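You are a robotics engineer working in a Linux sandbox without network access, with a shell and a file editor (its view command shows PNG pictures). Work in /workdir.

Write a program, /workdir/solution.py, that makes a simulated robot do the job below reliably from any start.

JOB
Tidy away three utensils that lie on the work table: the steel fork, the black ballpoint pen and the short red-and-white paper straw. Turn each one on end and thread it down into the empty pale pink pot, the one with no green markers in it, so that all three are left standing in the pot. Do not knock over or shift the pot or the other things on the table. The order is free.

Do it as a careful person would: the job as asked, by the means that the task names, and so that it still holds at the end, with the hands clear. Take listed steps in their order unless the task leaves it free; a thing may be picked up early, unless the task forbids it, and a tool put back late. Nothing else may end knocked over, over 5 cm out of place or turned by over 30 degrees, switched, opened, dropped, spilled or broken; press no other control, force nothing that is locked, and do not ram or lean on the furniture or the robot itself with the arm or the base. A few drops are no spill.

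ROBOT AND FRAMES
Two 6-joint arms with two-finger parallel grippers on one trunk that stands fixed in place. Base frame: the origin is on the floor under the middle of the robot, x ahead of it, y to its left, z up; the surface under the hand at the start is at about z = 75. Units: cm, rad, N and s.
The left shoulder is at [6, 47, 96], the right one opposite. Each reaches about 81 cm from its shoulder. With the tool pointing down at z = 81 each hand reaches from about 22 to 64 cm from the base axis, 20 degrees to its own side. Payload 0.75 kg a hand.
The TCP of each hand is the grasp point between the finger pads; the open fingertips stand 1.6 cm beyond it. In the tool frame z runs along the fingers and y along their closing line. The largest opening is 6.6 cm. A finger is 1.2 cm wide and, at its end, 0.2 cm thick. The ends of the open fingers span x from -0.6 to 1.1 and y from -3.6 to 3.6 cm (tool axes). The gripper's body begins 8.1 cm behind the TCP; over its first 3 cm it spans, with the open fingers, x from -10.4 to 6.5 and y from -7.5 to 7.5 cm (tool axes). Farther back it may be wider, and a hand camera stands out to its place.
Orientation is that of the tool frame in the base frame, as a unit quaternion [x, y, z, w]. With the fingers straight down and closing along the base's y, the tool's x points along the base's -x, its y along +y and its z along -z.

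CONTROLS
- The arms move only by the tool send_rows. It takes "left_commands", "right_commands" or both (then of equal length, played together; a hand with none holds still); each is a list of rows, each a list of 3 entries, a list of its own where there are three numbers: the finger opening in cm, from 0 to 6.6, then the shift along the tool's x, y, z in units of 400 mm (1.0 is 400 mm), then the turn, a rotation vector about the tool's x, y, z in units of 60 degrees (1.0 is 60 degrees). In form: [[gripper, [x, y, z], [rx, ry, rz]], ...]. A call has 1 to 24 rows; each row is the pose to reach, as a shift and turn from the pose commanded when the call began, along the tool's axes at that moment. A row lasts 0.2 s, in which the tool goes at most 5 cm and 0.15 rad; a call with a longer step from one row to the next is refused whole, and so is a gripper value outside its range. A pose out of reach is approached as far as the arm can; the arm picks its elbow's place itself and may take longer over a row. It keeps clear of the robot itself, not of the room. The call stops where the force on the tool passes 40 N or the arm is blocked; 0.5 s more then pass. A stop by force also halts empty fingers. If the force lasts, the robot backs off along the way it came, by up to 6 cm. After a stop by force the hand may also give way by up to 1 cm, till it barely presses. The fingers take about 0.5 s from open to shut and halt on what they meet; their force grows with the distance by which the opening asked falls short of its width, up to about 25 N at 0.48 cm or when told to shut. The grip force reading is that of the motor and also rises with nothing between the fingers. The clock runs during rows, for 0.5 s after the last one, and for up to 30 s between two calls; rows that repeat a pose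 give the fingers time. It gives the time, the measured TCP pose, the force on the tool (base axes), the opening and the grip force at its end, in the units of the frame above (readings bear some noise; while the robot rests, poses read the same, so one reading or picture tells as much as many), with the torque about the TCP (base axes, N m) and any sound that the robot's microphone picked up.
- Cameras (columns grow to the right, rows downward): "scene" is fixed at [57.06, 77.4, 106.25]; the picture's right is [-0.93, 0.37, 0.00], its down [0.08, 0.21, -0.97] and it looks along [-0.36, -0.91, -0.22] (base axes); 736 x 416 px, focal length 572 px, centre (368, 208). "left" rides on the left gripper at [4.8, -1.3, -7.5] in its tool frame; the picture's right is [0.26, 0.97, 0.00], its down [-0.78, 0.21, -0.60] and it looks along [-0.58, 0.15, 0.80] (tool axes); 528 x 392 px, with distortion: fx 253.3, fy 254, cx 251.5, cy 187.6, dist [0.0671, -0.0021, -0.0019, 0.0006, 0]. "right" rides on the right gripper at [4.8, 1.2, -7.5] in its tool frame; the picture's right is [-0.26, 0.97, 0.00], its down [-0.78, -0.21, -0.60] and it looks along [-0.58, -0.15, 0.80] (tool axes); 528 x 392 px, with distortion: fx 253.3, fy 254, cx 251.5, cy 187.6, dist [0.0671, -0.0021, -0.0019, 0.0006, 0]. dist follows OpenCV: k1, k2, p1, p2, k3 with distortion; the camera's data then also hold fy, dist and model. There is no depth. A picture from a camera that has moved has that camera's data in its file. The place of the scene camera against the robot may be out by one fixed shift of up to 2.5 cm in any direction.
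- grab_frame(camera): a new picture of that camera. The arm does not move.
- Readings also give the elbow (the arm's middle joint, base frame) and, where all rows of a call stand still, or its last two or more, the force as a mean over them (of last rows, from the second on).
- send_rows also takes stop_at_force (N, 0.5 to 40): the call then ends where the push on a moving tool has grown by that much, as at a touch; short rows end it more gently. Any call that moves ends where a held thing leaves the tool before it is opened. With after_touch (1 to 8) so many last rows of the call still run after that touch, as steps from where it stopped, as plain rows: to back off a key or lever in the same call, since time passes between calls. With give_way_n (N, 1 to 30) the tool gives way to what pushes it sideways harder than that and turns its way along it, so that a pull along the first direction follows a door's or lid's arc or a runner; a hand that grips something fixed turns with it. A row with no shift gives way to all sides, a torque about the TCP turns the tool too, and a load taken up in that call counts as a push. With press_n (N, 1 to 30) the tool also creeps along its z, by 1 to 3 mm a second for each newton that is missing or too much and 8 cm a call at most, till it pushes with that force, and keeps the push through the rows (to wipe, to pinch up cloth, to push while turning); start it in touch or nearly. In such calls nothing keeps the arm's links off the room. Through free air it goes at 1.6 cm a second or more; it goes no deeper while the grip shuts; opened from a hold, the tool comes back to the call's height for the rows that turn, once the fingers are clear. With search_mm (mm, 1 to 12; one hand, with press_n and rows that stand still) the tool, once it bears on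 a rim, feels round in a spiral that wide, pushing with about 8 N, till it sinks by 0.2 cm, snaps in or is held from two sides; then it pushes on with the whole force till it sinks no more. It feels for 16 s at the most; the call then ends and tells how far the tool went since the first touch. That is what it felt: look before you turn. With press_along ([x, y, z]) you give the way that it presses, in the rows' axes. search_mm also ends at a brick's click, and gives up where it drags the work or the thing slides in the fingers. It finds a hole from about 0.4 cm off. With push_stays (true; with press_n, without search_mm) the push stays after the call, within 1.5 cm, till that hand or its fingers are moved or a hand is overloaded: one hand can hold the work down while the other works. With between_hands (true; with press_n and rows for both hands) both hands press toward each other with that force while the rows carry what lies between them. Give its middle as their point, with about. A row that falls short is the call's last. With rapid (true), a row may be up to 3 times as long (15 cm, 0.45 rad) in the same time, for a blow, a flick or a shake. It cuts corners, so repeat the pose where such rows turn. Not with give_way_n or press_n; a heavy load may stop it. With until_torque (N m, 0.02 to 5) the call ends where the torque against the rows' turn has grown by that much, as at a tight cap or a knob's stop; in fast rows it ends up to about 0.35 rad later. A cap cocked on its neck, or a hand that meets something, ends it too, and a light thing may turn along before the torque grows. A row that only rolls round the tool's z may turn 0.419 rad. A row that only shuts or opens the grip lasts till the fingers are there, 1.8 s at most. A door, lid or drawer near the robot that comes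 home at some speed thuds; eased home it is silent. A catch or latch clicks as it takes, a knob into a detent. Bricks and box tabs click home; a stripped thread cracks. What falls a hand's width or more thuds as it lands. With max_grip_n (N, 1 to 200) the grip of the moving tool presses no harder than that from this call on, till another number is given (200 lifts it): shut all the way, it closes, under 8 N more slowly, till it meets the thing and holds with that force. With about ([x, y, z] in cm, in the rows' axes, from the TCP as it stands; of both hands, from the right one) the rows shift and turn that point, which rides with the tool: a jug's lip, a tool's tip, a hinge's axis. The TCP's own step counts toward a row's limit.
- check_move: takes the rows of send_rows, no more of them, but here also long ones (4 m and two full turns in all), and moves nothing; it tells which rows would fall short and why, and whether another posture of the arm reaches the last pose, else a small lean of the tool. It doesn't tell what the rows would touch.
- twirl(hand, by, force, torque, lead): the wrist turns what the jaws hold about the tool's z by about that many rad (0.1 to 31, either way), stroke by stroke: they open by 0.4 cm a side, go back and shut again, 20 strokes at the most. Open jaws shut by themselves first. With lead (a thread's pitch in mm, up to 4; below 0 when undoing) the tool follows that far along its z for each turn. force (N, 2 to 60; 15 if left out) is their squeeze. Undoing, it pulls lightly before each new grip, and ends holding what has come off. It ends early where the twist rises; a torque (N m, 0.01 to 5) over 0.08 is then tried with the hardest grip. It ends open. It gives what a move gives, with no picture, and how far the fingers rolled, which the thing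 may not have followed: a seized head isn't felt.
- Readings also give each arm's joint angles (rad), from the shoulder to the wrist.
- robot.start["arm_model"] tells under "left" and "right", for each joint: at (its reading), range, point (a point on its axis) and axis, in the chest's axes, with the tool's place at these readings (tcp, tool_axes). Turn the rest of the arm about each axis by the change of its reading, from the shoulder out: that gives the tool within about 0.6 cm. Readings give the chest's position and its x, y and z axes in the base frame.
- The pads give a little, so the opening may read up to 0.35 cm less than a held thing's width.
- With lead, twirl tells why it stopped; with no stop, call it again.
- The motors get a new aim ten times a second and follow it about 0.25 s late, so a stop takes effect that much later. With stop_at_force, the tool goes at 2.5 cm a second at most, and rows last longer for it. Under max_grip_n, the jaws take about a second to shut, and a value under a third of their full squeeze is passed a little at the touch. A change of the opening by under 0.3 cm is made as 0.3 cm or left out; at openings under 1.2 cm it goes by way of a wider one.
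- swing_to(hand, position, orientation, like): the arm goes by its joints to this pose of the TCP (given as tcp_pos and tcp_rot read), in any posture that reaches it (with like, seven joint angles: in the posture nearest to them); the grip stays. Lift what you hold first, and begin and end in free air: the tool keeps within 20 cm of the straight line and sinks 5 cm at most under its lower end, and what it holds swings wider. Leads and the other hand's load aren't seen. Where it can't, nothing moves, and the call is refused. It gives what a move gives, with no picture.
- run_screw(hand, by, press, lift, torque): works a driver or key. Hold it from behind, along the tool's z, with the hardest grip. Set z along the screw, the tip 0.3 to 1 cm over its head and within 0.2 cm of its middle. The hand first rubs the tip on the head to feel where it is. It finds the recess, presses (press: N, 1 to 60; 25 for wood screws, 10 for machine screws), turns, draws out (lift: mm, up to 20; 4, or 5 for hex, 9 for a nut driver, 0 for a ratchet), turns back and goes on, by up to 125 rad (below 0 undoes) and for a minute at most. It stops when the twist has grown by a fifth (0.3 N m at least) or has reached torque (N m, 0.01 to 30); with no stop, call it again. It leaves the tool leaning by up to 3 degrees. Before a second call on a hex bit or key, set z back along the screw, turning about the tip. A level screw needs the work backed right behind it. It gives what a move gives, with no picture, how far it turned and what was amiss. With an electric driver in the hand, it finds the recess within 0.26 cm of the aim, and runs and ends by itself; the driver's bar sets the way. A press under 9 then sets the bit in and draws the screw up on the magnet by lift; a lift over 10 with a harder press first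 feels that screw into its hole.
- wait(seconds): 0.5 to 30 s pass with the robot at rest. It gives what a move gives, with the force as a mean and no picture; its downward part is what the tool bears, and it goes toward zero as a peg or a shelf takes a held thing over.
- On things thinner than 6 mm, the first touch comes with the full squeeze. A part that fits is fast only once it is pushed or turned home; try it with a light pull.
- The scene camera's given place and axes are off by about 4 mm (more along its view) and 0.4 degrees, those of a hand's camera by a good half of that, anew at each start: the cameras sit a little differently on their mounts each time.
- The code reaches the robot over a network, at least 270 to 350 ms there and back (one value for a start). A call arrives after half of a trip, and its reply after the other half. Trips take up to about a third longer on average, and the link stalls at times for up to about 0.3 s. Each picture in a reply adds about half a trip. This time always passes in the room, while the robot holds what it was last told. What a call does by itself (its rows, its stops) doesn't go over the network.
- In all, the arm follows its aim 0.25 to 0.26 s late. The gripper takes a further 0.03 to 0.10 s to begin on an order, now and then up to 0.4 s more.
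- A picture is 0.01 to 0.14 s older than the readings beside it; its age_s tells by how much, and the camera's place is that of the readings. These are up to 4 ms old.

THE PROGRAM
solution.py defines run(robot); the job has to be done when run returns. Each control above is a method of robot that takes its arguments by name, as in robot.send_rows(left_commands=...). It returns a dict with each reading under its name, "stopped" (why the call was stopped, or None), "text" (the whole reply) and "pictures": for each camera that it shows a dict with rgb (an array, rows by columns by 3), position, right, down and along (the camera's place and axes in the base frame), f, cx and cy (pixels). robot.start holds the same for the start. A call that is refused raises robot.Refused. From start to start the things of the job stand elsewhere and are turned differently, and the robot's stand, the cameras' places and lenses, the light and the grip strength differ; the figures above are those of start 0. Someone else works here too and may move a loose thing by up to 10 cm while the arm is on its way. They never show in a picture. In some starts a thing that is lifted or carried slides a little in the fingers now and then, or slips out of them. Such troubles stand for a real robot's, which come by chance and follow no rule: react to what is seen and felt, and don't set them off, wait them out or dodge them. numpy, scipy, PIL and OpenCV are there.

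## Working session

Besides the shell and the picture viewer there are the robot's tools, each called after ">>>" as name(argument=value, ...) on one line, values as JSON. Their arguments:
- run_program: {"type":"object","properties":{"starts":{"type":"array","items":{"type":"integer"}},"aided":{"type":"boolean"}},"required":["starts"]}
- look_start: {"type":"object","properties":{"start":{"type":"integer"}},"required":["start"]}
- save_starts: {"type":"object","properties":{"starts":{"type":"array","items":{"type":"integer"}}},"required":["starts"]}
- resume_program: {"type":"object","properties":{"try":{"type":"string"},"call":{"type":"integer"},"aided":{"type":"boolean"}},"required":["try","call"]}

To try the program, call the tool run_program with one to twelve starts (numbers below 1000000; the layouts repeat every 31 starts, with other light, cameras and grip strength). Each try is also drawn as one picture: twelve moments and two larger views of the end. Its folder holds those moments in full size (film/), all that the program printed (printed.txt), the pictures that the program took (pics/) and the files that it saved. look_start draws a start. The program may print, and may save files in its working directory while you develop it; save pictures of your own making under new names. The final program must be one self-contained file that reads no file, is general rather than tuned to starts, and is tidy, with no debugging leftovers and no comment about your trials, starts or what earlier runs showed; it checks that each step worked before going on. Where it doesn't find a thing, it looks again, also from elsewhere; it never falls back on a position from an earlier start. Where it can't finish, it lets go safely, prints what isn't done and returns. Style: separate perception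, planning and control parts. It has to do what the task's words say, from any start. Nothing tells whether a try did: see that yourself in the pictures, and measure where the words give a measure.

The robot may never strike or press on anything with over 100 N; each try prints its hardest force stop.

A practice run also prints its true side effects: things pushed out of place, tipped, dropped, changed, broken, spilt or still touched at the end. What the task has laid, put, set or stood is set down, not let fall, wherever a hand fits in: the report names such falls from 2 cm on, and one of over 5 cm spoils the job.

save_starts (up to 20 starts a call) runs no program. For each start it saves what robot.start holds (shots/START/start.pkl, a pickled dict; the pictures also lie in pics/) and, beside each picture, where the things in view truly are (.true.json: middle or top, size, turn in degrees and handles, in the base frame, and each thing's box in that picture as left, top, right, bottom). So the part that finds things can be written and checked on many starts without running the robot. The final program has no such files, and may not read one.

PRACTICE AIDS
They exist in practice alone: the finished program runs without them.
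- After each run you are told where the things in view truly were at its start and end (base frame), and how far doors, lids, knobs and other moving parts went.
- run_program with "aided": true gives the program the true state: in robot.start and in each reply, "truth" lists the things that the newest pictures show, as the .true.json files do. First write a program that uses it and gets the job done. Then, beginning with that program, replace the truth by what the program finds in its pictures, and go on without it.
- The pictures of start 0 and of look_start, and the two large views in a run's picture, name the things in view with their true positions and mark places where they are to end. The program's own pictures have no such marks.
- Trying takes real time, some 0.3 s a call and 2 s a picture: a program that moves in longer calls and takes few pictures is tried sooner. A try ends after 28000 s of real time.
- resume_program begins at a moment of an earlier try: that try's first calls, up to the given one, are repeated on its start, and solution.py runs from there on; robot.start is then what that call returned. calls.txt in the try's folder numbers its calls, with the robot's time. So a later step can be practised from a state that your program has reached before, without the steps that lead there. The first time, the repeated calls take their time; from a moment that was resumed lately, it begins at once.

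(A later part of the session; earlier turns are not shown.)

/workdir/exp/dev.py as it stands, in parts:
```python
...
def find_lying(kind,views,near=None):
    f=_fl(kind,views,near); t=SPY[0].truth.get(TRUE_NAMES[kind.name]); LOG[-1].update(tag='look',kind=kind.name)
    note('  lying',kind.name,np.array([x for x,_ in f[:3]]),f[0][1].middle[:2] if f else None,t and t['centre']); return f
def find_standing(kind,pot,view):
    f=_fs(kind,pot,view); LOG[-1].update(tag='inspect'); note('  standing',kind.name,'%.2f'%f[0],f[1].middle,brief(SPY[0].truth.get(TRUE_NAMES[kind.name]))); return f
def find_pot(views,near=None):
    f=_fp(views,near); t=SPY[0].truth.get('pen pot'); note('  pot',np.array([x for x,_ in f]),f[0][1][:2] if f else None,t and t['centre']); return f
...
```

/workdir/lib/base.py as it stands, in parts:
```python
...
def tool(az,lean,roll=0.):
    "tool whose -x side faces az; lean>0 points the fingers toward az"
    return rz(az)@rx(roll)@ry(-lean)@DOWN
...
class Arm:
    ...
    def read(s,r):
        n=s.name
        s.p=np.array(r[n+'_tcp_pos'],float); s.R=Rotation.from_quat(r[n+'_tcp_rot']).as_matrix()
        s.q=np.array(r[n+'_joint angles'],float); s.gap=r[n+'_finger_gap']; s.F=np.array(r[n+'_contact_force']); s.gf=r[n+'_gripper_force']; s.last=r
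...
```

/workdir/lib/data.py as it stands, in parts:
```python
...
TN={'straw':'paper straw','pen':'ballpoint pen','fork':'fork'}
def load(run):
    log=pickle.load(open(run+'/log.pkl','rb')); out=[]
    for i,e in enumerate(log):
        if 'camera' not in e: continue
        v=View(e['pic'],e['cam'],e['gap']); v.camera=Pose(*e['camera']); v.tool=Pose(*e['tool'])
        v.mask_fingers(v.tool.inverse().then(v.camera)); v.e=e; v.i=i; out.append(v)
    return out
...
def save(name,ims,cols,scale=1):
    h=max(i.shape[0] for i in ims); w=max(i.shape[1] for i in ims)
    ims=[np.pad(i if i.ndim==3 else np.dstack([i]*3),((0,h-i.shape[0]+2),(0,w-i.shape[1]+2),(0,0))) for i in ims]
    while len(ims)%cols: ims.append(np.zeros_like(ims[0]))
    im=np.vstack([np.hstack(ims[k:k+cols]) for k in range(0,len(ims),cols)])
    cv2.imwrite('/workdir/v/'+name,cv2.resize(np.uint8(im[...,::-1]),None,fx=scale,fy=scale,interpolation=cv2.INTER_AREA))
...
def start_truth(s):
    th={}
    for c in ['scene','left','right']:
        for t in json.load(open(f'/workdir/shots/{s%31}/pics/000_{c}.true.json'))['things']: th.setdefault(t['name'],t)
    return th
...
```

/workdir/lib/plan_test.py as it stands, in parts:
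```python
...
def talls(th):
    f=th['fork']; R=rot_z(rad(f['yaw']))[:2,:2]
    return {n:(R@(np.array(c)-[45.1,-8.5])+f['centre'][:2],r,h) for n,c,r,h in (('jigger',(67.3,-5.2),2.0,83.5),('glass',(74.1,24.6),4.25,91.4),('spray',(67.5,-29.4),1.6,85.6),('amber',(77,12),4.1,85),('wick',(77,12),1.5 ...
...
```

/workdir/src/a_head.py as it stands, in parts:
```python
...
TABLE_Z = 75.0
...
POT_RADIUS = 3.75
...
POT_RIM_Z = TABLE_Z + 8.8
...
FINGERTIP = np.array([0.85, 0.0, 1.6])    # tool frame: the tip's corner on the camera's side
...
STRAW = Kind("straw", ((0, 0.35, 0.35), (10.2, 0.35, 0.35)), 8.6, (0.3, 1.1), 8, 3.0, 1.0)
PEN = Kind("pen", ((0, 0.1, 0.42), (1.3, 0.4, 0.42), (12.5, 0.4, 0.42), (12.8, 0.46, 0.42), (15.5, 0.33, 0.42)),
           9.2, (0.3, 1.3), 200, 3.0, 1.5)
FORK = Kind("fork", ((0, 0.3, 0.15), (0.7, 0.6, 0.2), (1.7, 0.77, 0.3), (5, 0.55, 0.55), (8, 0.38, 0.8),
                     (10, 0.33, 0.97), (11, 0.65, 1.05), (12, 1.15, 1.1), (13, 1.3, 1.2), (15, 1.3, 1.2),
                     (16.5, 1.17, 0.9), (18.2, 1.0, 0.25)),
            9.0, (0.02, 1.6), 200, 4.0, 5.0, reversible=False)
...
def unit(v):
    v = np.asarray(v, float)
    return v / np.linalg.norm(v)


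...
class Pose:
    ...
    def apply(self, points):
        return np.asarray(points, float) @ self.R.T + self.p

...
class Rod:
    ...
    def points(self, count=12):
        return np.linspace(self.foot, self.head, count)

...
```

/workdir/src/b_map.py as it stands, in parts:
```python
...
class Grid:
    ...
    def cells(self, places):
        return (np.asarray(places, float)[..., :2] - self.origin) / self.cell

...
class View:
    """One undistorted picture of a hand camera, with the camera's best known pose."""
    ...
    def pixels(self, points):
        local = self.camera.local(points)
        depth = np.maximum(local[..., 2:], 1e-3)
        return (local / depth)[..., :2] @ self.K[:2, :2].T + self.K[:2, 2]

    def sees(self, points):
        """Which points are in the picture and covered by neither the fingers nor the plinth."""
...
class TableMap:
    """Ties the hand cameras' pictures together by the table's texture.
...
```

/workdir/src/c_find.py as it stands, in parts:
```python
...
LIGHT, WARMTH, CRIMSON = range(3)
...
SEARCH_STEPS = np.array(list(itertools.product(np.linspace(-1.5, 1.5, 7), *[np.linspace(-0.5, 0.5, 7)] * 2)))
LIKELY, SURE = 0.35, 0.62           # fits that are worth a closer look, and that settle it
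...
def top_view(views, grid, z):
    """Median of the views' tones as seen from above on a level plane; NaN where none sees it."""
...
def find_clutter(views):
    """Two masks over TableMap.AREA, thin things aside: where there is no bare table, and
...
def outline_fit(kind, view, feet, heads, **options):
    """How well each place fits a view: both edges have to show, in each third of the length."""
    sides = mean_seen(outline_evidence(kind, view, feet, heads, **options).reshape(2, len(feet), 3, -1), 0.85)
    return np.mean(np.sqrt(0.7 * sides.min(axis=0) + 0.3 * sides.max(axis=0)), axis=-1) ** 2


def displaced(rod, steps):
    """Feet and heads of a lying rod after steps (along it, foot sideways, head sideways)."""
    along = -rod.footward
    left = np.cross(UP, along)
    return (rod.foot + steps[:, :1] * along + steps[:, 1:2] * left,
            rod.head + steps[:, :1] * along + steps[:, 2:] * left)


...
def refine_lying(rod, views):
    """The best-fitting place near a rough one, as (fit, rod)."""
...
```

```bash
cd /workdir; cat runs/014_start62/notes.txt | cut -c1-220; cat runs/014_start62/printed.txt; ls runs/014_start62
```

```text
 35   lying straw [1.02 1.02 0.65] [54.56  9.18] [54.4, 9.0, 75.6]
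 35   lying pen [0.97 0.95 0.71] [26.66 24.84] [26.6, 24.7, 75.4]
 35   lying fork [0.67 0.44 0.42] [45.1  -8.27] [45.1, -8.5, 75.8]
 35   pot [0.99 0.56 0.5 ] [28.37 10.51] [28.2, 10.5, 79.4]
 38   pot [0.99] [28.41 10.57] [28.2, 10.5, 79.4]
 40   lying straw [1.09 1.09 0.41] [54.64  9.25] [54.4, 9.0, 75.6]
 40 grasp straw left lean 40 cost 2.5
 45   presence 0.93
 55   touch [-0.14 -0.16 -0.14 -0.15 -0.06  0.01  0.   -0.01] ease [0.05 0.05 0.05] miss [ 0.23 -0.09 -0.18]
 56   closed 0.67
 58    carry gap 0.67 true-pred(tool) [-0.03 -0.02 -0.26] tilt 0 pred -0 foot z 78.2 pred 78.4
 61    carry gap 0.67 true-pred(tool) [0.35 0.28 0.17] tilt 72 pred 65 foot z 85.9 pred 86.3
 61   pot [0.89 0.35] [28.38 10.57] [28.2, 10.5, 79.4]
 61   insert turn -0 lean 40
 65    carry gap 0.64 true-pred(tool) [0.22 0.38 0.35] tilt 87 pred 80 foot z 76.2 pred 76.5
 69   pot [0.99] [28.37 10.47] [28.2, 10.5, 79.4]
 69   standing straw 0.37 [29.23  9.25 80.16] ([28.7, 10.1, 80.8], 1.0, 90, [75.7, 85.9])
 71   pot [1.] [28.4 10.5] [28.2, 10.5, 79.4]
 71   standing straw 0.33 [29.96  9.93 80.44] ([28.7, 10.1, 80.8], 1.0, 90, [75.7, 85.9])
 75   pot [1.] [28.33 10.58] [28.2, 10.5, 79.4]
 75   standing straw 0.37 [29.08 11.04 80.02] ([28.7, 10.1, 80.8], 1.0, 90, [75.7, 85.9])
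110   lying straw [0.39 0.39] [25.56  4.31] [28.7, 10.1, 80.8]
110   lying pen [0.98 0.98 0.57] [26.73 24.78] [26.6, 24.7, 75.4]
110   lying fork [0.65 0.55 0.47] [45.32 -8.35] [45.1, -8.5, 75.8]
110   pot [0.67 0.54 0.51] [28.57 10.51] [28.2, 10.5, 79.4]
113   pot [1.] [28.44 10.55] [28.2, 10.5, 79.4]
115   lying straw [0.81 0.81 0.64] [31.17 18.39] [28.7, 10.1, 80.8]
118   lying straw [0.96 0.96] [28.25  0.1 ] [28.7, 10.1, 80.8]
121   lying straw [] None [28.7, 10.1, 80.8]
123   lying straw [1.07 1.07 0.45] [34.23 16.74] [28.7, 10.1, 80.8]
126   lying straw [0.6  0.6  0.51] [25.61  4.99] [28.7, 10.1, 80.8]
129   lying straw [1.09 1.09 0.62] [34.92 17.69] [28.7, 10.1, 80.8]
133   pot [1.] [28.48 10.56] [28.2, 10.5, 79.4]
133   standing straw 0.29 [29.97 10.76 80.15] ([28.7, 10.1, 80.8], 1.0, 90, [75.7, 85.9])
135   pot [1.] [28.46 10.57] [28.2, 10.5, 79.4]
135   standing straw 0.20 [29.   10.79 79.98] ([28.7, 10.1, 80.8], 1.0, 90, [75.7, 85.9])
138   pot [1.] [28.44 10.55] [28.2, 10.5, 79.4]
138   standing straw 0.85 [29.17 10.59 80.05] ([28.7, 10.1, 80.8], 1.0, 90, [75.7, 85.9])
141   lying pen [0.88 0.87 0.5 ] [26.63 24.86] [26.6, 24.7, 75.4]
141 grasp pen left lean 40 cost 1.3
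146   presence 0.92
156   touch [-0.14 -0.18 -0.16 -0.04 -0.16 -0.01 -0.   -0.01] back [-0.01 -0.    0.01] miss [ 0.34 -0.08 -0.24]
157   closed 0.67
159    carry gap 0.67 true-pred(tool) [-0.1   0.07 -0.09] tilt 1 pred 1 foot z 78.0 pred 78.4
161    carry gap 0.67 true-pred(tool) [ 0.05  0.27 -0.41] tilt 65 pred 65 foot z 86.8 pred 86.7
161   pot [0.95 0.36 0.35] [28.49 10.53] [28.2, 10.5, 79.4]
161   insert turn -0 lean 40
165 MOVED pen pot [28.2, 10.5, 79.4] [26.2, 10.7, 79.4]
166    carry gap 0.67 true-pred(tool) [-0.13  0.3  -0.94] tilt 53 pred 80 foot z 78.3 pred 76.5
170   pot [0.92 0.35] [26.47 10.73] [26.2, 10.7, 79.4]
170   standing straw 1.10 [25.11  9.72 80.45] ([24.9, 9.8, 80.6], 4.0, 112, [75.7, 85.4])
170   standing pen 1.00 [28.78 10.47 82.7 ] ([27.8, 10.4, 82.3], -6.0, 54, [75.7, 88.9])
174   lying fork [0.88 0.56 0.38] [45.27 -8.37] [45.1, -8.5, 75.8]
174 grasp fork right lean 35 cost 6.7
177   presence 0.83
189   touch [-0.13 -0.13 -0.09 -0.16 -0.18 -0.1  -0.09 -0.01  0.02 -0.01] back [-0.02 -0.01 -0.01] miss [ 0.13  0.38 -0.25]
190 MOVED record card [54.8, -3.6, 75.1] [54.8, -3.1, 75.1]
190   closed 0.78
192    carry gap 0.78 true-pred(tool) [ 0.24 -0.16 -0.08] tilt 0 pred 4 foot z 78.1 pred 78.2
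195    carry gap 0.76 true-pred(tool) [-0.1  -0.06 -0.15] tilt 60 pred 64 foot z 92.1 pred 92.1
195   pot [0.96 0.38 0.36] [26.35 10.73] [26.2, 10.7, 79.4]
195   insert turn 45 lean 40
198    carry gap 0.76 true-pred(tool) [ 0.07 -0.14 -0.18] tilt 75 pred 80 foot z 76.6 pred 76.6
202   pot [0.96] [26.49 10.76] [26.2, 10.7, 79.4]
202   standing straw 0.26 [27.14  8.84 80.5 ] ([27.7, 8.3, 80.8], -154.0, 91, [75.7, 86.0])
202   standing fork 0.87 [27.9  13.21 83.77] ([27.7, 12.8, 82.9], -118.0, 47, [75.7, 90.1])
202   standing pen 1.00 [28.58  9.57 82.77] ([27.8, 9.2, 82.7], -5.0, 57, [76.0, 89.5])
206   pot [0.92] [26.57 10.69] [26.2, 10.7, 79.4]
206   standing fork 0.89 [28.05 12.92 83.51] ([27.7, 12.8, 82.9], -118.0, 47, [75.7, 90.1])
206   standing straw 0.49 [27.16  8.71 80.52] ([27.7, 8.3, 80.8], -154.0, 91, [75.7, 86.0])
206   standing pen 1.00 [28.31  9.33 82.48] ([27.8, 9.2, 82.7], -5.0, 57, [76.0, 89.5])
208   pot [0.95] [26.54 10.74] [26.2, 10.7, 79.4]
208   standing straw 0.46 [27.31  8.73 80.48] ([27.7, 8.3, 80.8], -154.0, 91, [75.7, 86.0])
208   standing fork 0.64 [28.18 13.   83.7 ] ([27.7, 12.8, 82.9], -118.0, 47, [75.7, 90.1])
208   standing pen 1.00 [28.58  9.36 82.82] ([27.8, 9.2, 82.7], -5.0, 57, [76.0, 89.5])
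211   pot [0.92] [26.51 10.76] [26.2, 10.7, 79.4]
211   standing straw 0.58 [28.64 10.33 80.42] ([27.7, 8.3, 80.8], -154.0, 91, [75.7, 86.0])
211   standing fork 0.87 [28.06 12.78 83.33] ([27.7, 12.8, 82.9], -118.0, 47, [75.7, 90.1])
211   standing pen 0.79 [24.69  9.03 82.74] ([27.8, 9.2, 82.7], -5.0, 57, [76.0, 89.5])
243   lying straw [] None [27.7, 8.3, 80.8]
243   pot [0.87 0.59 0.53] [26.42 10.82] [26.2, 10.7, 79.4]
246   pot [0.92] [26.54 10.68] [26.2, 10.7, 79.4]
248   pot [0.9] [26.56 10.69] [26.2, 10.7, 79.4]
248   standing straw 0.57 [27.22  8.77 80.5 ] ([27.7, 8.3, 80.8], -154.0, 91, [75.7, 86.0])
248   standing fork 0.88 [28.04 12.93 83.51] ([27.7, 12.8, 82.9], -118.0, 47, [75.7, 90.1])
248   standing pen 1.00 [28.3   9.34 82.48] ([27.8, 9.2, 82.7], -5.0, 57, [76.0, 89.5])
250   pot [0.96 0.37] [26.49 10.75] [26.2, 10.7, 79.4]
250   standing straw 0.46 [27.27  8.74 80.48] ([27.7, 8.3, 80.8], -154.0, 91, [75.7, 86.0])
250   standing fork 0.64 [28.14 13.01 83.7 ] ([27.7, 12.8, 82.9], -118.0, 47, [75.7, 90.1])
250   standing pen 1.00 [28.44  9.57 82.61] ([27.8, 9.2, 82.7], -5.0, 57, [76.0, 89.5])
253   pot [0.92 0.36] [26.5  10.75] [26.2, 10.7, 79.4]
253   standing straw 0.64 [27.87  9.76 80.51] ([27.7, 8.3, 80.8], -154.0, 91, [75.7, 86.0])
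253   standing fork 0.88 [28.05 12.78 83.33] ([27.7, 12.8, 82.9], -118.0, 47, [75.7, 90.1])
253   standing pen 0.72 [25.79  8.26 83.03] ([27.8, 9.2, 82.7], -5.0, 57, [76.0, 89.5])
256   pot [0.9] [26.56 10.7 ] [26.2, 10.7, 79.4]
256   standing fork 0.89 [28.04 12.93 83.51] ([27.7, 12.8, 82.9], -118.0, 47, [75.7, 90.1])
256   standing straw 0.47 [27.22  8.78 80.5 ] ([27.7, 8.3, 80.8], -154.0, 91, [75.7, 86.0])
256   standing pen 1.00 [28.3   9.35 82.48] ([27.8, 9.2, 82.7], -5.0, 57, [76.0, 89.5])
258   pot [0.96 0.36] [26.5  10.75] [26.2, 10.7, 79.4]
258   standing straw 0.40 [27.28  8.74 80.48] ([27.7, 8.3, 80.8], -154.0, 91, [75.7, 86.0])
258   standing fork 0.64 [28.15 13.01 83.7 ] ([27.7, 12.8, 82.9], -118.0, 47, [75.7, 90.1])
258   standing pen 1.00 [28.45  9.58 82.61] ([27.8, 9.2, 82.7], -5.0, 57, [76.0, 89.5])
261   pot [0.93 0.35] [26.49 10.77] [26.2, 10.7, 79.4]
261   standing straw 0.62 [28.23  9.67 80.63] ([27.7, 8.3, 80.8], -154.0, 91, [75.7, 86.0])
261   standing fork 0.87 [28.04 12.79 83.33] ([27.7, 12.8, 82.9], -118.0, 47, [75.7, 90.1])
261   standing pen 0.78 [25.6   8.31 83.05] ([27.8, 9.2, 82.7], -5.0, 57, [76.0, 89.5])
straw: it is not seen standing in the pot
All three stand in the pot.
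calls.txt
film
film.png
log.pkl
notes.txt
pics
printed.txt
solution.py
start.pkl
```

```bash
cd /workdir; cat > lib/t23.py <<'E'
exec(open('/workdir/lib/data.py').read())
V=[v for v in load('/workdir/runs/014_start62')]
sel=[v for v in V if v.e['n'] in (69,71,75,138,161,166,170,202,206)]
save('a.png',[v.rgb for v in sel],3,0.9)
print([v.e['n'] for v in sel])
E
python lib/t23.py; sed -n 158,170p runs/014_start62/calls.txt | cut -c1-250
```

```text
[69, 71, 75, 138, 161, 166, 170, 202, 206]
158 350.2 s send_rows
159 350.5 s grab_frame
160 355.2 s send_rows
161 355.6 s grab_frame
162 358.8 s send_rows
163 360.2 s send_rows
164 361.9 s send_rows
165 365.3 s send_rows
166 365.6 s grab_frame
167 368.8 s send_rows
168 371.1 s send_rows
169 372.8 s send_rows
170 373.0 s grab_frame
```

View /workdir/v/a.png

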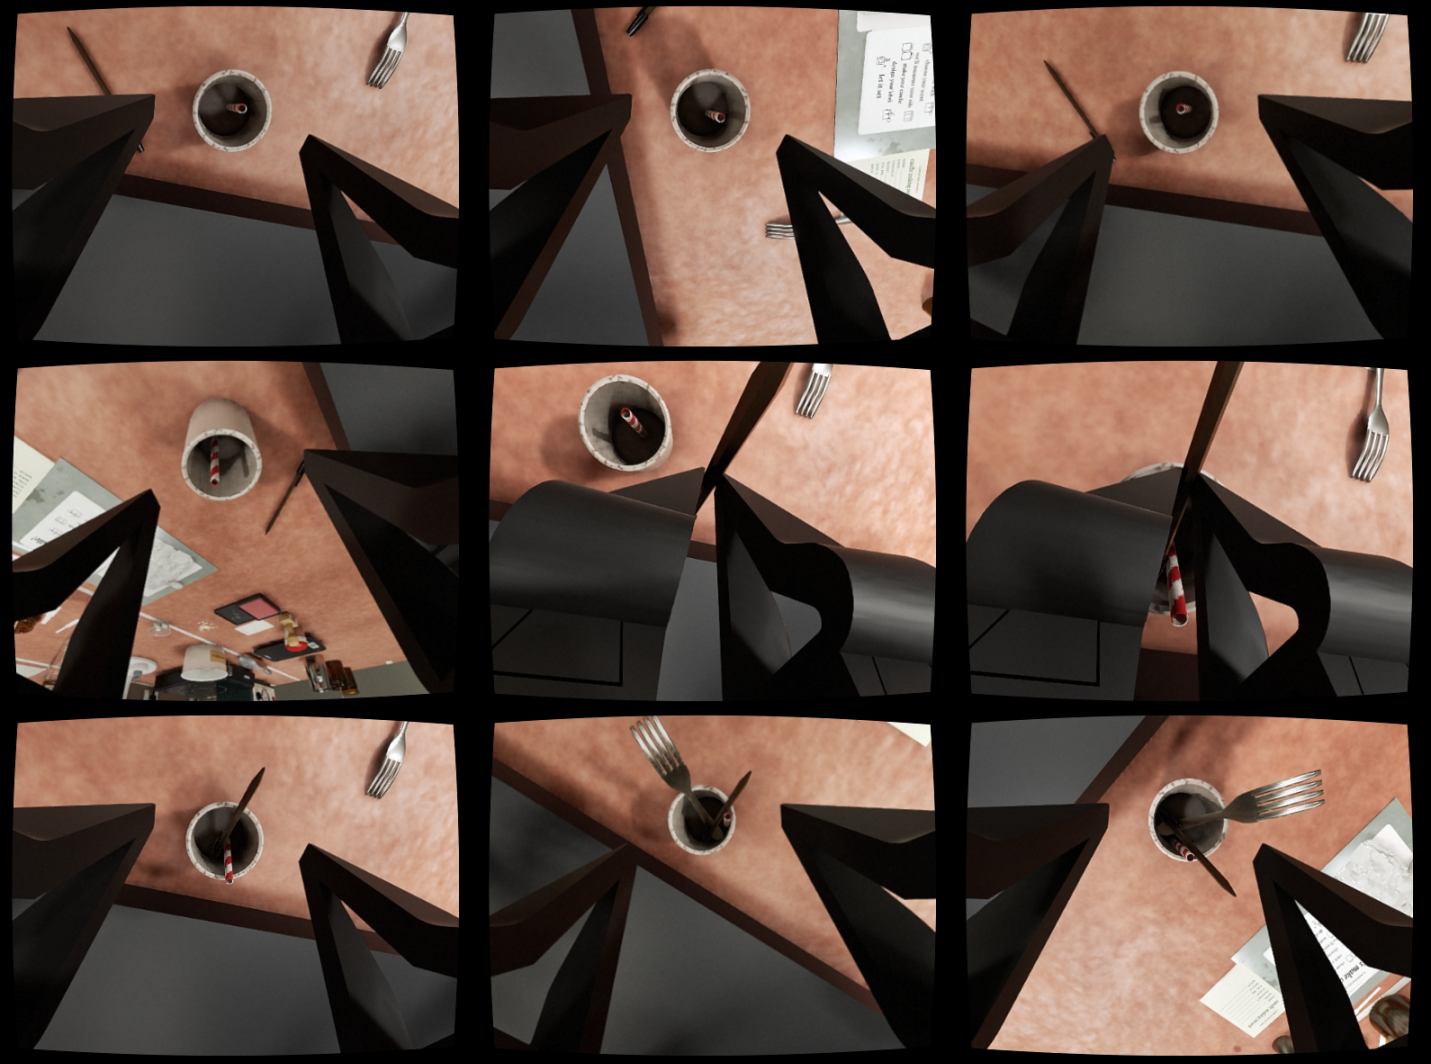

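```bash
cd /workdir; cat > lib/t22.py <<'E'
exec(open('/workdir/lib/data.py').read())
ims=[]
for run in ['014_start%d'%n for n in (62,65,67,69,72,74,63,70)]:
    V=[v for v in load('/workdir/runs/'+run)][:14]
    top=top_view(V,TableMap.AREA,TABLE_Z+0.5)
    step = top - np.median(top[top[..., WARMTH] > np.nanmedian(top[..., WARMTH]) - 0.1], axis=0)
    cov,tall=find_clutter(V)
    im=np.dstack([cov*90]*3).astype(np.uint8); im[tall]=(200,0,0);  im[np.isnan(step[...,0])]=(0,0,60)
    th=start_truth(int(run.split('start')[1]))
    for n,(p,r,h) in talls(th).items():
        c=np.int32(TableMap.AREA.cells(p)); cv2.circle(im,tuple(c),int(r),(0,255,0),1)
    for n,col in (('ballpoint pen',(0,255,255)),('pen pot',(255,0,255))):
        if n in th:
            c=np.int32(TableMap.AREA.cells(th[n]['centre'])); cv2.circle(im,tuple(c),1,col,1)
    ims.append(cv2.resize(im,None,fx=2.4,fy=2.4,interpolation=cv2.INTER_NEAREST))
save('a.png',ims,8,1)
E
python lib/t22.py; grep -h "grasp" runs/014_start{65,67,69,72,74}/notes.txt; cat lib/plan_test.py
```

```text
 40 grasp straw left lean 25 cost 4.7
 67 grasp pen left lean 35 cost 17.7
 98 grasp fork right lean 10 cost 16.8
140 grasp fork right lean 35 cost 3.2
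 40 grasp straw left lean 15 cost 10.2
 67 grasp pen left lean 40 cost 20.8
 96 grasp fork left lean 40 cost 4.9
 40 grasp straw left lean 30 cost 4.2
 65 grasp pen left lean 40 cost 21.8
 92 grasp fork left lean 40 cost 7.2
 39 grasp straw right lean 35 cost 5.0
 69 grasp pen left lean -30 cost 14.9
103 grasp pen right lean 40 cost 1.9
134 grasp fork right lean -10 cost 19.9
167 grasp fork right lean 35 cost 7.5
 40 grasp straw left lean 30 cost 4.3
 67 grasp pen left lean 40 cost 15.8
 94 grasp fork right lean 35 cost 2.1
import pickle,json,time,sys
for f in ('a_head','b_map','d_plan'): exec(open(f'src/{f}.py').read())
np.set_printoptions(suppress=True,precision=1,linewidth=160)
NAMES={'paper straw':STRAW,'ballpoint pen':PEN,'fork':FORK}
def truth(s):
    th={}
    for c in ['scene','left','right']:
        for t in json.load(open(f'shots/{s}/pics/000_{c}.true.json'))['things']: th.setdefault(t['name'],t)
    return th
def rod_of(t,k):
    c=np.array(t['centre'],float); u=heading(rad(t['yaw'])); c[2]=t['foot_top_z'][0]+k.rise(0)
    return Rod(k,c+u*k.length/2,c-u*k.length/2)
def clutter(th):
    x,y=TableMap.AREA.mesh(); c=np.zeros(x.shape,np.uint8)
    for n in ('metal sheet','record card','ink pad'):
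        if n in th:
            t=th[n]; u=heading(rad(t['yaw'])); dx,dy=x-t['centre'][0],y-t['centre'][1]
            c|=(abs(dx*u[0]+dy*u[1])<t['size'][0]/2+1)&(abs(dy*u[0]-dx*u[1])<t['size'][1]/2+1)
    t=np.zeros(x.shape,bool)
    for n,(p,r,h) in talls(th).items():
        if n!='glass': t|=np.hypot(x-p[0],y-p[1])<r
    return c>0,t
def talls(th):
    f=th['fork']; R=rot_z(rad(f['yaw']))[:2,:2]
    return {n:(R@(np.array(c)-[45.1,-8.5])+f['centre'][:2],r,h) for n,c,r,h in (('jigger',(67.3,-5.2),2.0,83.5),('glass',(74.1,24.6),4.25,91.4),('spray',(67.5,-29.4),1.6,85.6),('amber',(77,12),4.1,85),('wick',(77,12),1.5,88.2),('jar',(63.9,-55.1),4.1,84.5),('stamp',(44.5,63.5),3.2,82.8))}
def tall(th,pose):
    pts=pose.apply(np.vstack([BODY,finger_points(4.0)])); d=(99,'')
    for n,(p,r,h) in talls(th).items(): d=min(d,(np.hypot(np.maximum(np.hypot(*(pts[:,:2]-p).T)-r,0),np.maximum(pts[:,2]-h,0)).min(),n[:2]))
    return d
if __name__=='__main__':
  for s in range(31):
    st=pickle.load(open(f'shots/{s}/start.pkl','rb')); th=truth(s)
    arms={x:Kinematics(st,x) for x in SIDES}; table=TableMap(st,arms)
    sc=Scene(np.r_[th['pen pot']['centre'][:2],POT_RIM_Z],{k:rod_of(th[n],k) for n,k in NAMES.items()}); P=Planner(table,sc); sc.set_clutter(*clutter(th)); out='%2d'%s
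    for k in (STRAW,PEN,FORK):
        t=time.time(); g=P.pick(sc.lying[k])
        if not g or g.cost>P.SHIFT_COST+4:
            sh=P.shift(sc.lying[k])
            if sh and (not g or sh[0].cost<g.cost):
                new=sh[0].cargo.carried_by(sh[1]); new.head[2]=new.foot[2]; out+=' | SHIFT %s (%.1f<%.1f) %s cl%.1f'%(sh[0].side[0],sh[0].cost,g.cost if g else 99,new.middle[:2]-sc.lying[k].middle[:2],sc.hand_clearance(sh[0].pose,k.opening,k)); sc.lying[k]=new; g=P.pick(new)
        if not g: out+=' | NONE '+k.name; continue
        rod=sc.lying.pop(k); i=P.insertion(g.side,g.cargo); r=g.cargo.carried_by(g.pose); ri=g.cargo.carried_by(i.pose)
        skew=math.degrees(math.asin(np.cross(rod.footward,heading(azimuth(r.footward)))[2]))
        h=azimuth(i.pose.R[:,2])
        out+=' | %s a%2.0f sk%3.0f c%4.1f cl%3.1f; h%4.0f b%2.0f c%3.1f cl%.1f T%2.0f%s'%(g.side[0],math.degrees(math.asin(-g.pose.R[2,0])),skew,g.cost,sc.hand_clearance(g.pose,k.opening),math.degrees(h),math.degrees(math.acos(-i.pose.R[2,2])),i.cost,sc.hand_clearance(i.pose,2.6),*min(tall(th,g.pose),tall(th,i.pose)))
        foot=sc.pot-(POT_BORE-k.radius)*heading(h); foot[2]=POT_FLOOR_Z+0.3; rim=sc.pot+(POT_BORE-k.radius)*heading(h)
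        sc.standing[k]=Rod(k,foot,foot+k.length*unit(rim-foot))
    print(out)
```

View /workdir/v/a.png

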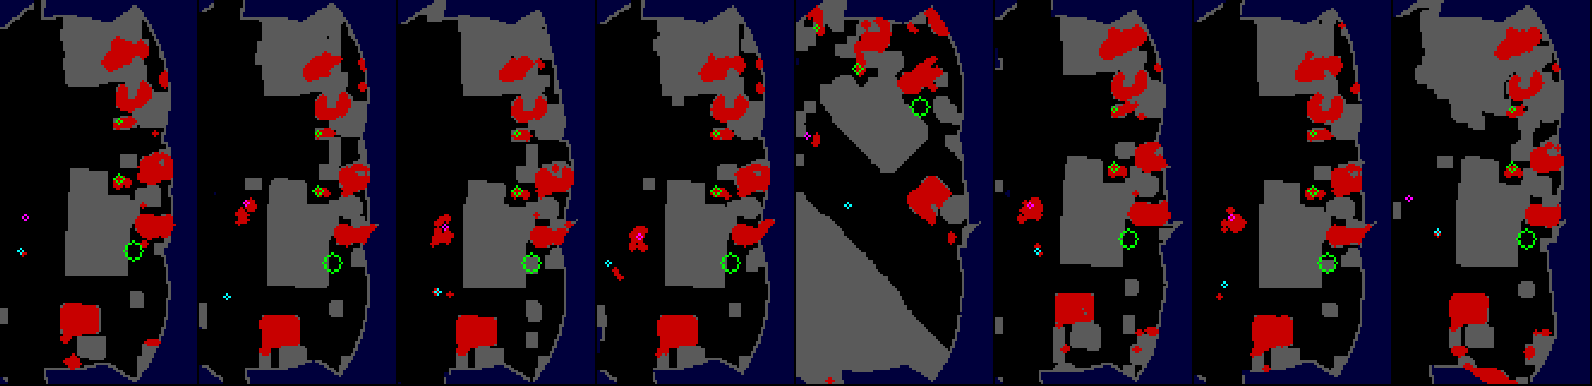

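```bash
cd /workdir; cat > lib/t24.py <<'E'
exec(open('/workdir/lib/data.py').read())
import collections
rows=[]
for run in sorted(glob.glob('/workdir/runs/01[234]_*')):
    if not os.path.exists(run+'/log.pkl'): continue
    for v in load(run):
        if v.e.get('tag')!='inspect': continue
        tp=v.e['truth']['pen pot']['centre']; f=find_pot([v],np.array([tp[0],tp[1],POT_RIM_Z]))
        if not f or f[0][0]<SURE: continue
        pot=f[0][1]; inside={}
        for k in (STRAW,PEN,FORK):
            t=v.e['truth'].get(TN[k.name]); inside[k.name]=bool(t and t['centre'][2]>79 and np.hypot(*(np.array(t['centre'])-tp)[:2])<5)
        v.e={'n':v.e['n'],'truth':{n:v.e['truth'].get(n) for n in list(TN.values())+['pen pot']}}
        rows.append((os.path.basename(run),v.__dict__,pot,inside))
for r in rows:
    for k in ('camera','tool','reported'): r[1][k]=(r[1][k].p,r[1][k].R)
pickle.dump(rows,open('/workdir/keep/inspect.pkl','wb')); print(len(rows))
E
python lib/t24.py
cat >> lib/data.py <<'E'
def inspects(name='inspect'):
    out=[]
    for run,d,pot,inside in pickle.load(open(f'/workdir/keep/{name}.pkl','rb')):
        v=View.__new__(View); v.__dict__.update(d)
        for k in ('camera','tool','reported'): setattr(v,k,Pose(*d[k]))
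        v.run,v.pot,v.inside=run,pot,inside; out.append(v)
    return out
def crop(v,c,half=90):
    p=np.int32(v.pixels(c)); return np.pad(v.rgb,((half,half),(half,half),(0,0)))[p[1]:p[1]+2*half,p[0]:p[0]+2*half]
E
cat > lib/t25.py <<'E'
exec(open('/workdir/lib/data.py').read())
V=inspects(); ims=[]
for k in (STRAW,PEN,FORK):
    R=[(find_standing(k,v.pot,v),v) for v in V]
    pos=np.array([f[0] for f,v in R if v.inside[k.name]]); neg=np.array([f[0] for f,v in R if not v.inside[k.name]])
    print(k.name,'pos',len(pos),np.percentile(pos,[0,5,10,25,50]),'neg',len(neg),np.sort(neg)[::-1][:8])
    if k is not STRAW:
        for f,v in sorted([(f,v) for f,v in R if v.inside[k.name]],key=lambda e:e[0][0])[:12 if k is FORK else 6]:
            keep=v.rgb.copy(); p=np.int32(v.pixels(f[1].points(2))); cv2.circle(v.rgb,tuple(p[0]),2,(0,255,0),1); cv2.circle(v.rgb,tuple(p[1]),2,(0,255,0),1)
            im=crop(v,v.pot,120).copy(); v.rgb=keep; cv2.putText(im,'%s %s %d %.2f'%(k.name,v.run[-2:],v.e['n'],f[0]),(2,14),0,0.5,(255,255,0)); ims.append(im)
save('a.png',ims,6,1)
E
python lib/t25.py
```

```text
82
straw pos 79 [0.2  0.36 0.46 0.8  0.94] neg 3 [0.04 0.02 0.01]
pen pos 62 [0.31 0.42 0.58 0.77 0.96] neg 20 [0.63 0.44 0.43 0.42 0.35 0.32 0.31 0.3 ]
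fork pos 50 [0.34 0.41 0.45 0.59 0.69] neg 32 [0.67 0.55 0.44 0.36 0.34 0.34 0.33 0.31]
```

View /workdir/v/a.png

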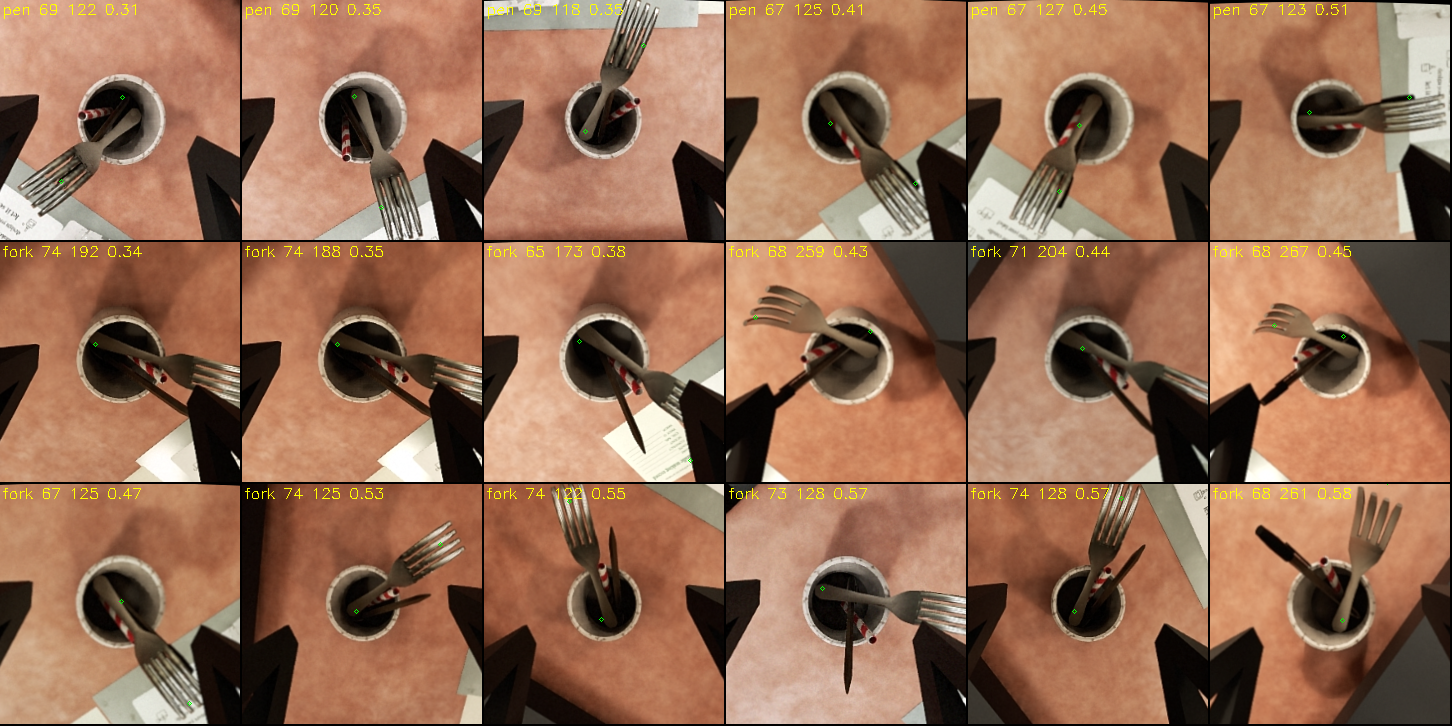

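```bash
cd /workdir; cat > lib/t26.py <<'E'
exec(open('/workdir/lib/data.py').read())
from multiprocessing import Pool
def job(run):
    out=[]
    for v in load(run):
        if v.e.get('tag') not in ('look','inspect') or v.i<14: continue
        d=v.camera.R[:,2]; 
        sight=unit(v.tool.apply(FINGERTIP)-v.camera.p); near=v.camera.p+sight*(TABLE_Z-v.camera.p[2])/sight[2]
        tp=np.array(v.e['truth']['pen pot']['centre'])
        for k in (STRAW,PEN,FORK):
            t=v.e['truth'].get(TN[k.name])
            for fit,rod in find_lying(k,[v],near):
                if t and t['centre'][2]<77 and np.hypot(*(rod.middle-t['centre'])[:2])<4: continue
                if fit>0.55:
                    P=rod.points(); s=np.linspace(0,1,12)[:,None,None]*(POT_RIM_Z-TABLE_Z)/(v.camera.p[2]-TABLE_Z); L=P+s*(v.camera.p-P)
                    hid=(np.hypot(L[...,0]-tp[0],L[...,1]-tp[1])<POT_RADIUS).any(axis=0).mean()
                    other=[n for n,tt in v.e['truth'].items() if 'centre' in tt and np.hypot(*(rod.middle-tt['centre'])[:2])<6]
                    keep=v.rgb.copy(); p=np.int32(v.pixels(rod.points(2))); [cv2.circle(v.rgb,tuple(q),3,(0,255,0),1) for q in p]
                    im=crop(v,rod.middle,110).copy(); v.rgb=keep; cv2.putText(im,'%s %s %d %.2f'%(k.name,run[-2:],v.e['n'],fit),(2,14),0,0.5,(255,255,0))
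                    out.append((fit,k.name,run[-2:],v.e['n'],hid,other,im))
                break
    return out
R=sum(Pool(3).map(job,sorted(glob.glob('/workdir/runs/014_*'))),[])
R.sort(key=lambda r:-r[0])
print(len(R),'hidden',sum(r[4]>0 for r in R))
R=[r for r in R if r[4]==0]
for r in R[:24]: print('%.2f'%r[0],*r[1:6])
save('a.png',[r[6] for r in R[:18]],6)
E
nproc; time python lib/t26.py
```

```text
2
152 hidden 117
0.99 pen 65 98 0.0 ['record card']
0.79 pen 74 91 0.0 ['fork']
0.78 pen 67 67 0.0 []
0.78 fork 74 180 0.0 ['scent strip']
0.76 pen 67 93 0.0 ['fork']
0.73 pen 74 65 0.0 ['fork']
0.72 fork 71 40 0.0 ['mixing glass']
0.72 pen 67 64 0.0 ['fork']
0.71 fork 69 40 0.0 ['scent strip']
0.71 fork 72 39 0.0 ['scent strip']
0.67 fork 74 40 0.0 ['scent strip', 'wick']
0.64 fork 67 40 0.0 ['mixing glass']
0.63 pen 71 159 0.0 ['fork']
0.63 pen 63 94 0.0 ['fork']
0.62 pen 65 65 0.0 ['fork']
0.62 pen 63 66 0.0 ['fork']
0.61 pen 73 97 0.0 ['fork']
0.60 pen 68 197 0.0 ['fork']
0.60 fork 63 40 0.0 ['scent strip']
0.59 fork 74 172 0.0 []
0.58 pen 71 170 0.0 ['fork']
0.57 fork 74 170 0.0 []
0.57 fork 63 66 0.0 ['fork']
0.56 pen 74 67 0.0 ['ballpoint pen']
real	1m28.967s
user	2m35.546s
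sys	0m1.645s
```

View /workdir/v/a.png

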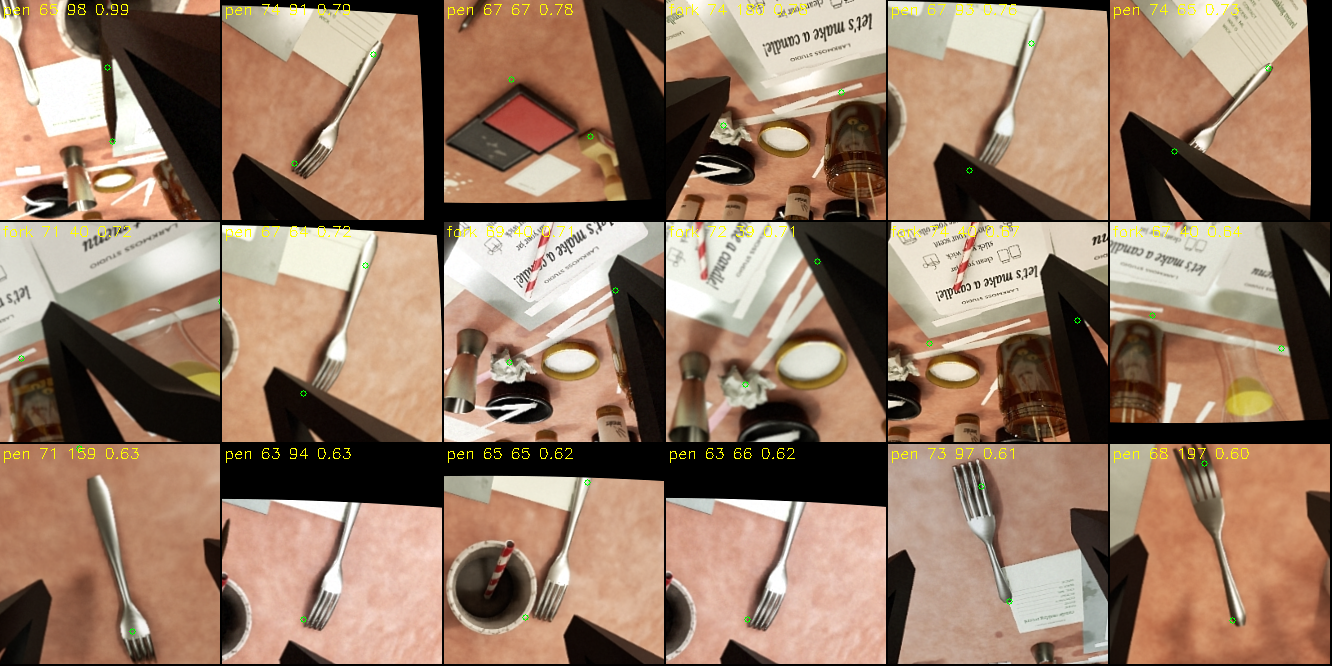

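```bash
cd /workdir; cat > lib/t27.py <<'E'
exec(open('/workdir/lib/data.py').read())
from multiprocessing import Pool
def job(run):
    out=[]; V=load(run); first=V[:14]; origin={}
    for v in V:
        for k in (STRAW,PEN,FORK):
            t=v.e['truth'].get(TN[k.name])
            if t: origin.setdefault(k.name,np.array(t['centre']))
    for v in V:
        if v.e.get('tag') not in ('look',) or v.i<14: continue
        sight=unit(v.tool.apply(FINGERTIP)-v.camera.p); near=v.camera.p+sight*(TABLE_Z-v.camera.p[2])/sight[2]
        tp=np.array(v.e['truth']['pen pot']['centre'])
        for k in (STRAW,PEN,FORK):
            t=v.e['truth'].get(TN[k.name])
            for fit,rod in find_lying(k,[v],near)[:3]:
                true=bool(t and t['centre'][2]<77 and np.hypot(*(rod.middle-t['centre'])[:2])<4)
                if np.hypot(*(rod.middle-origin[k.name])[:2])<5: continue
                if fit>0.55:
                    P=rod.points(); s=np.linspace(0,1,12)[:,None,None]*(POT_RIM_Z-TABLE_Z)/(v.camera.p[2]-TABLE_Z); L=P+s*(v.camera.p-P)
                    hid=(np.hypot(L[...,0]-tp[0],L[...,1]-tp[1])<POT_RADIUS).any(axis=0).mean()
                    other=[n for n,tt in v.e['truth'].items() if 'centre' in tt and np.hypot(*(rod.middle-tt['centre'])[:2])<6]
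                    feet,heads=displaced(rod,SEARCH_STEPS*0.6)
                    old=sorted([outline_fit(k,w,feet,heads).max() for w in first if w.sees(rod.points()).mean()>0.8])[::-1]
                    out.append((fit,k.name,run[-2:],v.e['n'],true,hid,other,'%.2f'%refine_lying(rod,first)[0],np.array(old[:4])))
    return out
R=sum(Pool(2).map(job,sorted(glob.glob('/workdir/runs/01[24]_*'))),[])
R.sort(key=lambda r:(r[4],-r[0]))
for r in R:
    if r[4] or r[5]==0: print('%.2f'%r[0],*r[1:5],'%.1f'%r[5],*r[6:])
E
time python lib/t27.py
```

```text
0.99 pen 65 98 False 0.0 ['record card'] 0.04 [0.04 0.03 0.03 0.02]
0.78 pen 67 67 False 0.0 [] 0.61 [0.6]
0.78 fork 74 180 False 0.0 ['scent strip'] 0.58 [0.7  0.66 0.61 0.59]
0.72 fork 71 40 False 0.0 ['mixing glass'] 0.44 [0.66 0.63 0.59 0.58]
0.71 fork 69 40 False 0.0 ['scent strip'] 0.50 [0.61 0.6  0.54 0.48]
0.71 fork 72 39 False 0.0 ['scent strip'] 0.63 [0.72 0.69]
0.69 fork 71 40 False 0.0 ['scent strip'] 0.50 [0.57 0.56 0.54 0.52]
0.67 fork 74 40 False 0.0 ['scent strip', 'wick'] 0.71 [0.74 0.72 0.71 0.69]
0.64 fork 67 40 False 0.0 ['mixing glass'] 0.50 [0.66 0.65 0.61 0.58]
0.64 fork 74 180 False 0.0 ['mixing glass'] 0.45 [0.68 0.67 0.62]
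0.63 fork 72 39 False 0.0 ['scent strip'] 0.46 [0.53 0.52]
0.63 pen 71 159 False 0.0 ['fork'] 0.00 [0.01 0.   0.   0.  ]
0.63 pen 73 41 False 0.0 ['fork'] 0.31 [0.42 0.39 0.35 0.25]
0.63 pen 73 67 False 0.0 ['fork'] 0.38 [0.42 0.39 0.35 0.25]
0.62 pen 71 159 False 0.0 ['fork'] 0.00 [0.01 0.   0.   0.  ]
0.61 fork 74 40 False 0.0 ['scent strip', 'wick'] 0.52 [0.64 0.56 0.55 0.54]
0.61 pen 73 97 False 0.0 ['fork'] 0.34 [0.46 0.38 0.34 0.27]
0.60 fork 71 40 False 0.0 ['scent strip', 'two-wick candle jar'] 0.48 [0.71 0.69 0.64]
0.60 pen 73 41 False 0.0 ['fork'] 0.41 [0.41 0.35 0.35 0.26]
0.60 pen 68 197 False 0.0 ['fork'] 0.00 [0.01 0.   0.  ]
0.60 fork 63 40 False 0.0 ['scent strip'] 0.51 [0.61 0.59 0.57 0.56]
0.59 fork 74 172 False 0.0 [] 0.53 [0.61]
0.59 pen 68 197 False 0.0 ['fork'] 0.00 [0.01 0.   0.  ]
0.59 pen 71 76 False 0.0 ['fork'] 0.38 [0.43 0.28 0.23 0.23]
0.59 pen 73 67 False 0.0 ['fork'] 0.41 [0.4  0.35 0.35 0.26]
0.59 pen 71 76 False 0.0 ['fork'] 0.39 [0.39 0.28 0.23 0.23]
0.58 fork 74 172 False 0.0 [] 0.62 [0.51]
0.58 fork 74 172 False 0.0 [] 0.38 [0.55 0.38]
0.58 pen 71 170 False 0.0 ['fork'] 0.01 [0.01 0.01 0.  ]
0.57 fork 74 170 False 0.0 [] 0.67 [0.69 0.6 ]
0.57 fork 69 40 False 0.0 ['scent strip'] 0.38 [0.55 0.52 0.46 0.42]
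0.57 pen 71 170 False 0.0 ['fork'] 0.01 [0.01 0.01 0.   0.  ]
0.57 pen 73 97 False 0.0 ['fork'] 0.35 [0.43 0.36 0.35 0.26]
0.56 fork 67 40 False 0.0 ['scent strip'] 0.47 [0.57 0.53 0.45]
0.56 pen 74 186 False 0.0 [] 0.52 [0.54 0.54]
0.56 pen 68 172 False 0.0 ['fork'] 0.05 [0.05 0.04 0.04]
0.56 fork 74 168 False 0.0 [] 0.58 [0.58]
0.56 fork 74 166 False 0.0 [] 0.67 [0.68 0.6 ]
0.56 pen 74 94 False 0.0 ['fork'] 0.43 [0.67 0.54 0.35 0.17]
0.56 fork 65 40 False 0.0 ['scent strip', 'wick'] 0.54 [0.6  0.58 0.47]
0.55 pen 68 138 False 0.0 ['fork'] 0.00 [0.01 0.01 0.01 0.01]
0.55 pen 74 180 False 0.0 ['wick', 'two-wick candle jar'] 0.38 [0.45 0.38 0.36 0.35]
0.55 fork 74 186 False 0.0 [] 0.59 [0.6  0.57 0.55]
0.55 fork 74 40 False 0.0 ['scent strip'] 0.58 [0.66 0.63 0.61 0.59]
0.99 fork 65 140 True 0.0 ['fork'] 0.00 [0.01 0.   0.   0.  ]
0.98 pen 72 103 True 0.0 ['ballpoint pen'] 0.00 [0. 0. 0. 0.]
0.97 pen 72 103 True 0.0 ['ballpoint pen'] 0.00 [0. 0. 0. 0.]
0.97 fork 72 167 True 0.0 ['fork'] 0.00 [0.]
0.96 fork 63 91 True 0.0 ['fork'] 0.01 [0.01 0.01 0.01 0.01]
0.93 fork 63 71 True 0.0 ['fork'] 0.01 [0.02 0.02 0.01 0.01]
0.92 fork 71 159 True 0.0 ['fork'] 0.00 [0.01 0.   0.   0.  ]
0.90 fork 68 226 True 0.0 ['fork'] 0.00 [0. 0.]
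0.89 fork 68 138 True 0.0 ['fork'] 0.03 [0.04 0.03 0.03 0.02]
0.86 fork 68 172 True 0.0 ['fork'] 0.01 [0.02 0.01]
0.86 fork 68 222 True 0.0 ['fork'] 0.00 [0. 0.]
0.85 fork 68 174 True 0.0 ['fork'] 0.00 [0.02 0.  ]
0.85 fork 63 68 True 0.0 ['fork'] 0.01 [0.02 0.02 0.02 0.01]
0.80 fork 68 136 True 0.0 ['fork'] 0.02 [0.02 0.02 0.02 0.02]
0.79 fork 68 197 True 0.0 ['fork'] 0.02 [0.02 0.02]
real	0m52.202s
user	1m34.117s
sys	0m0.923s
```

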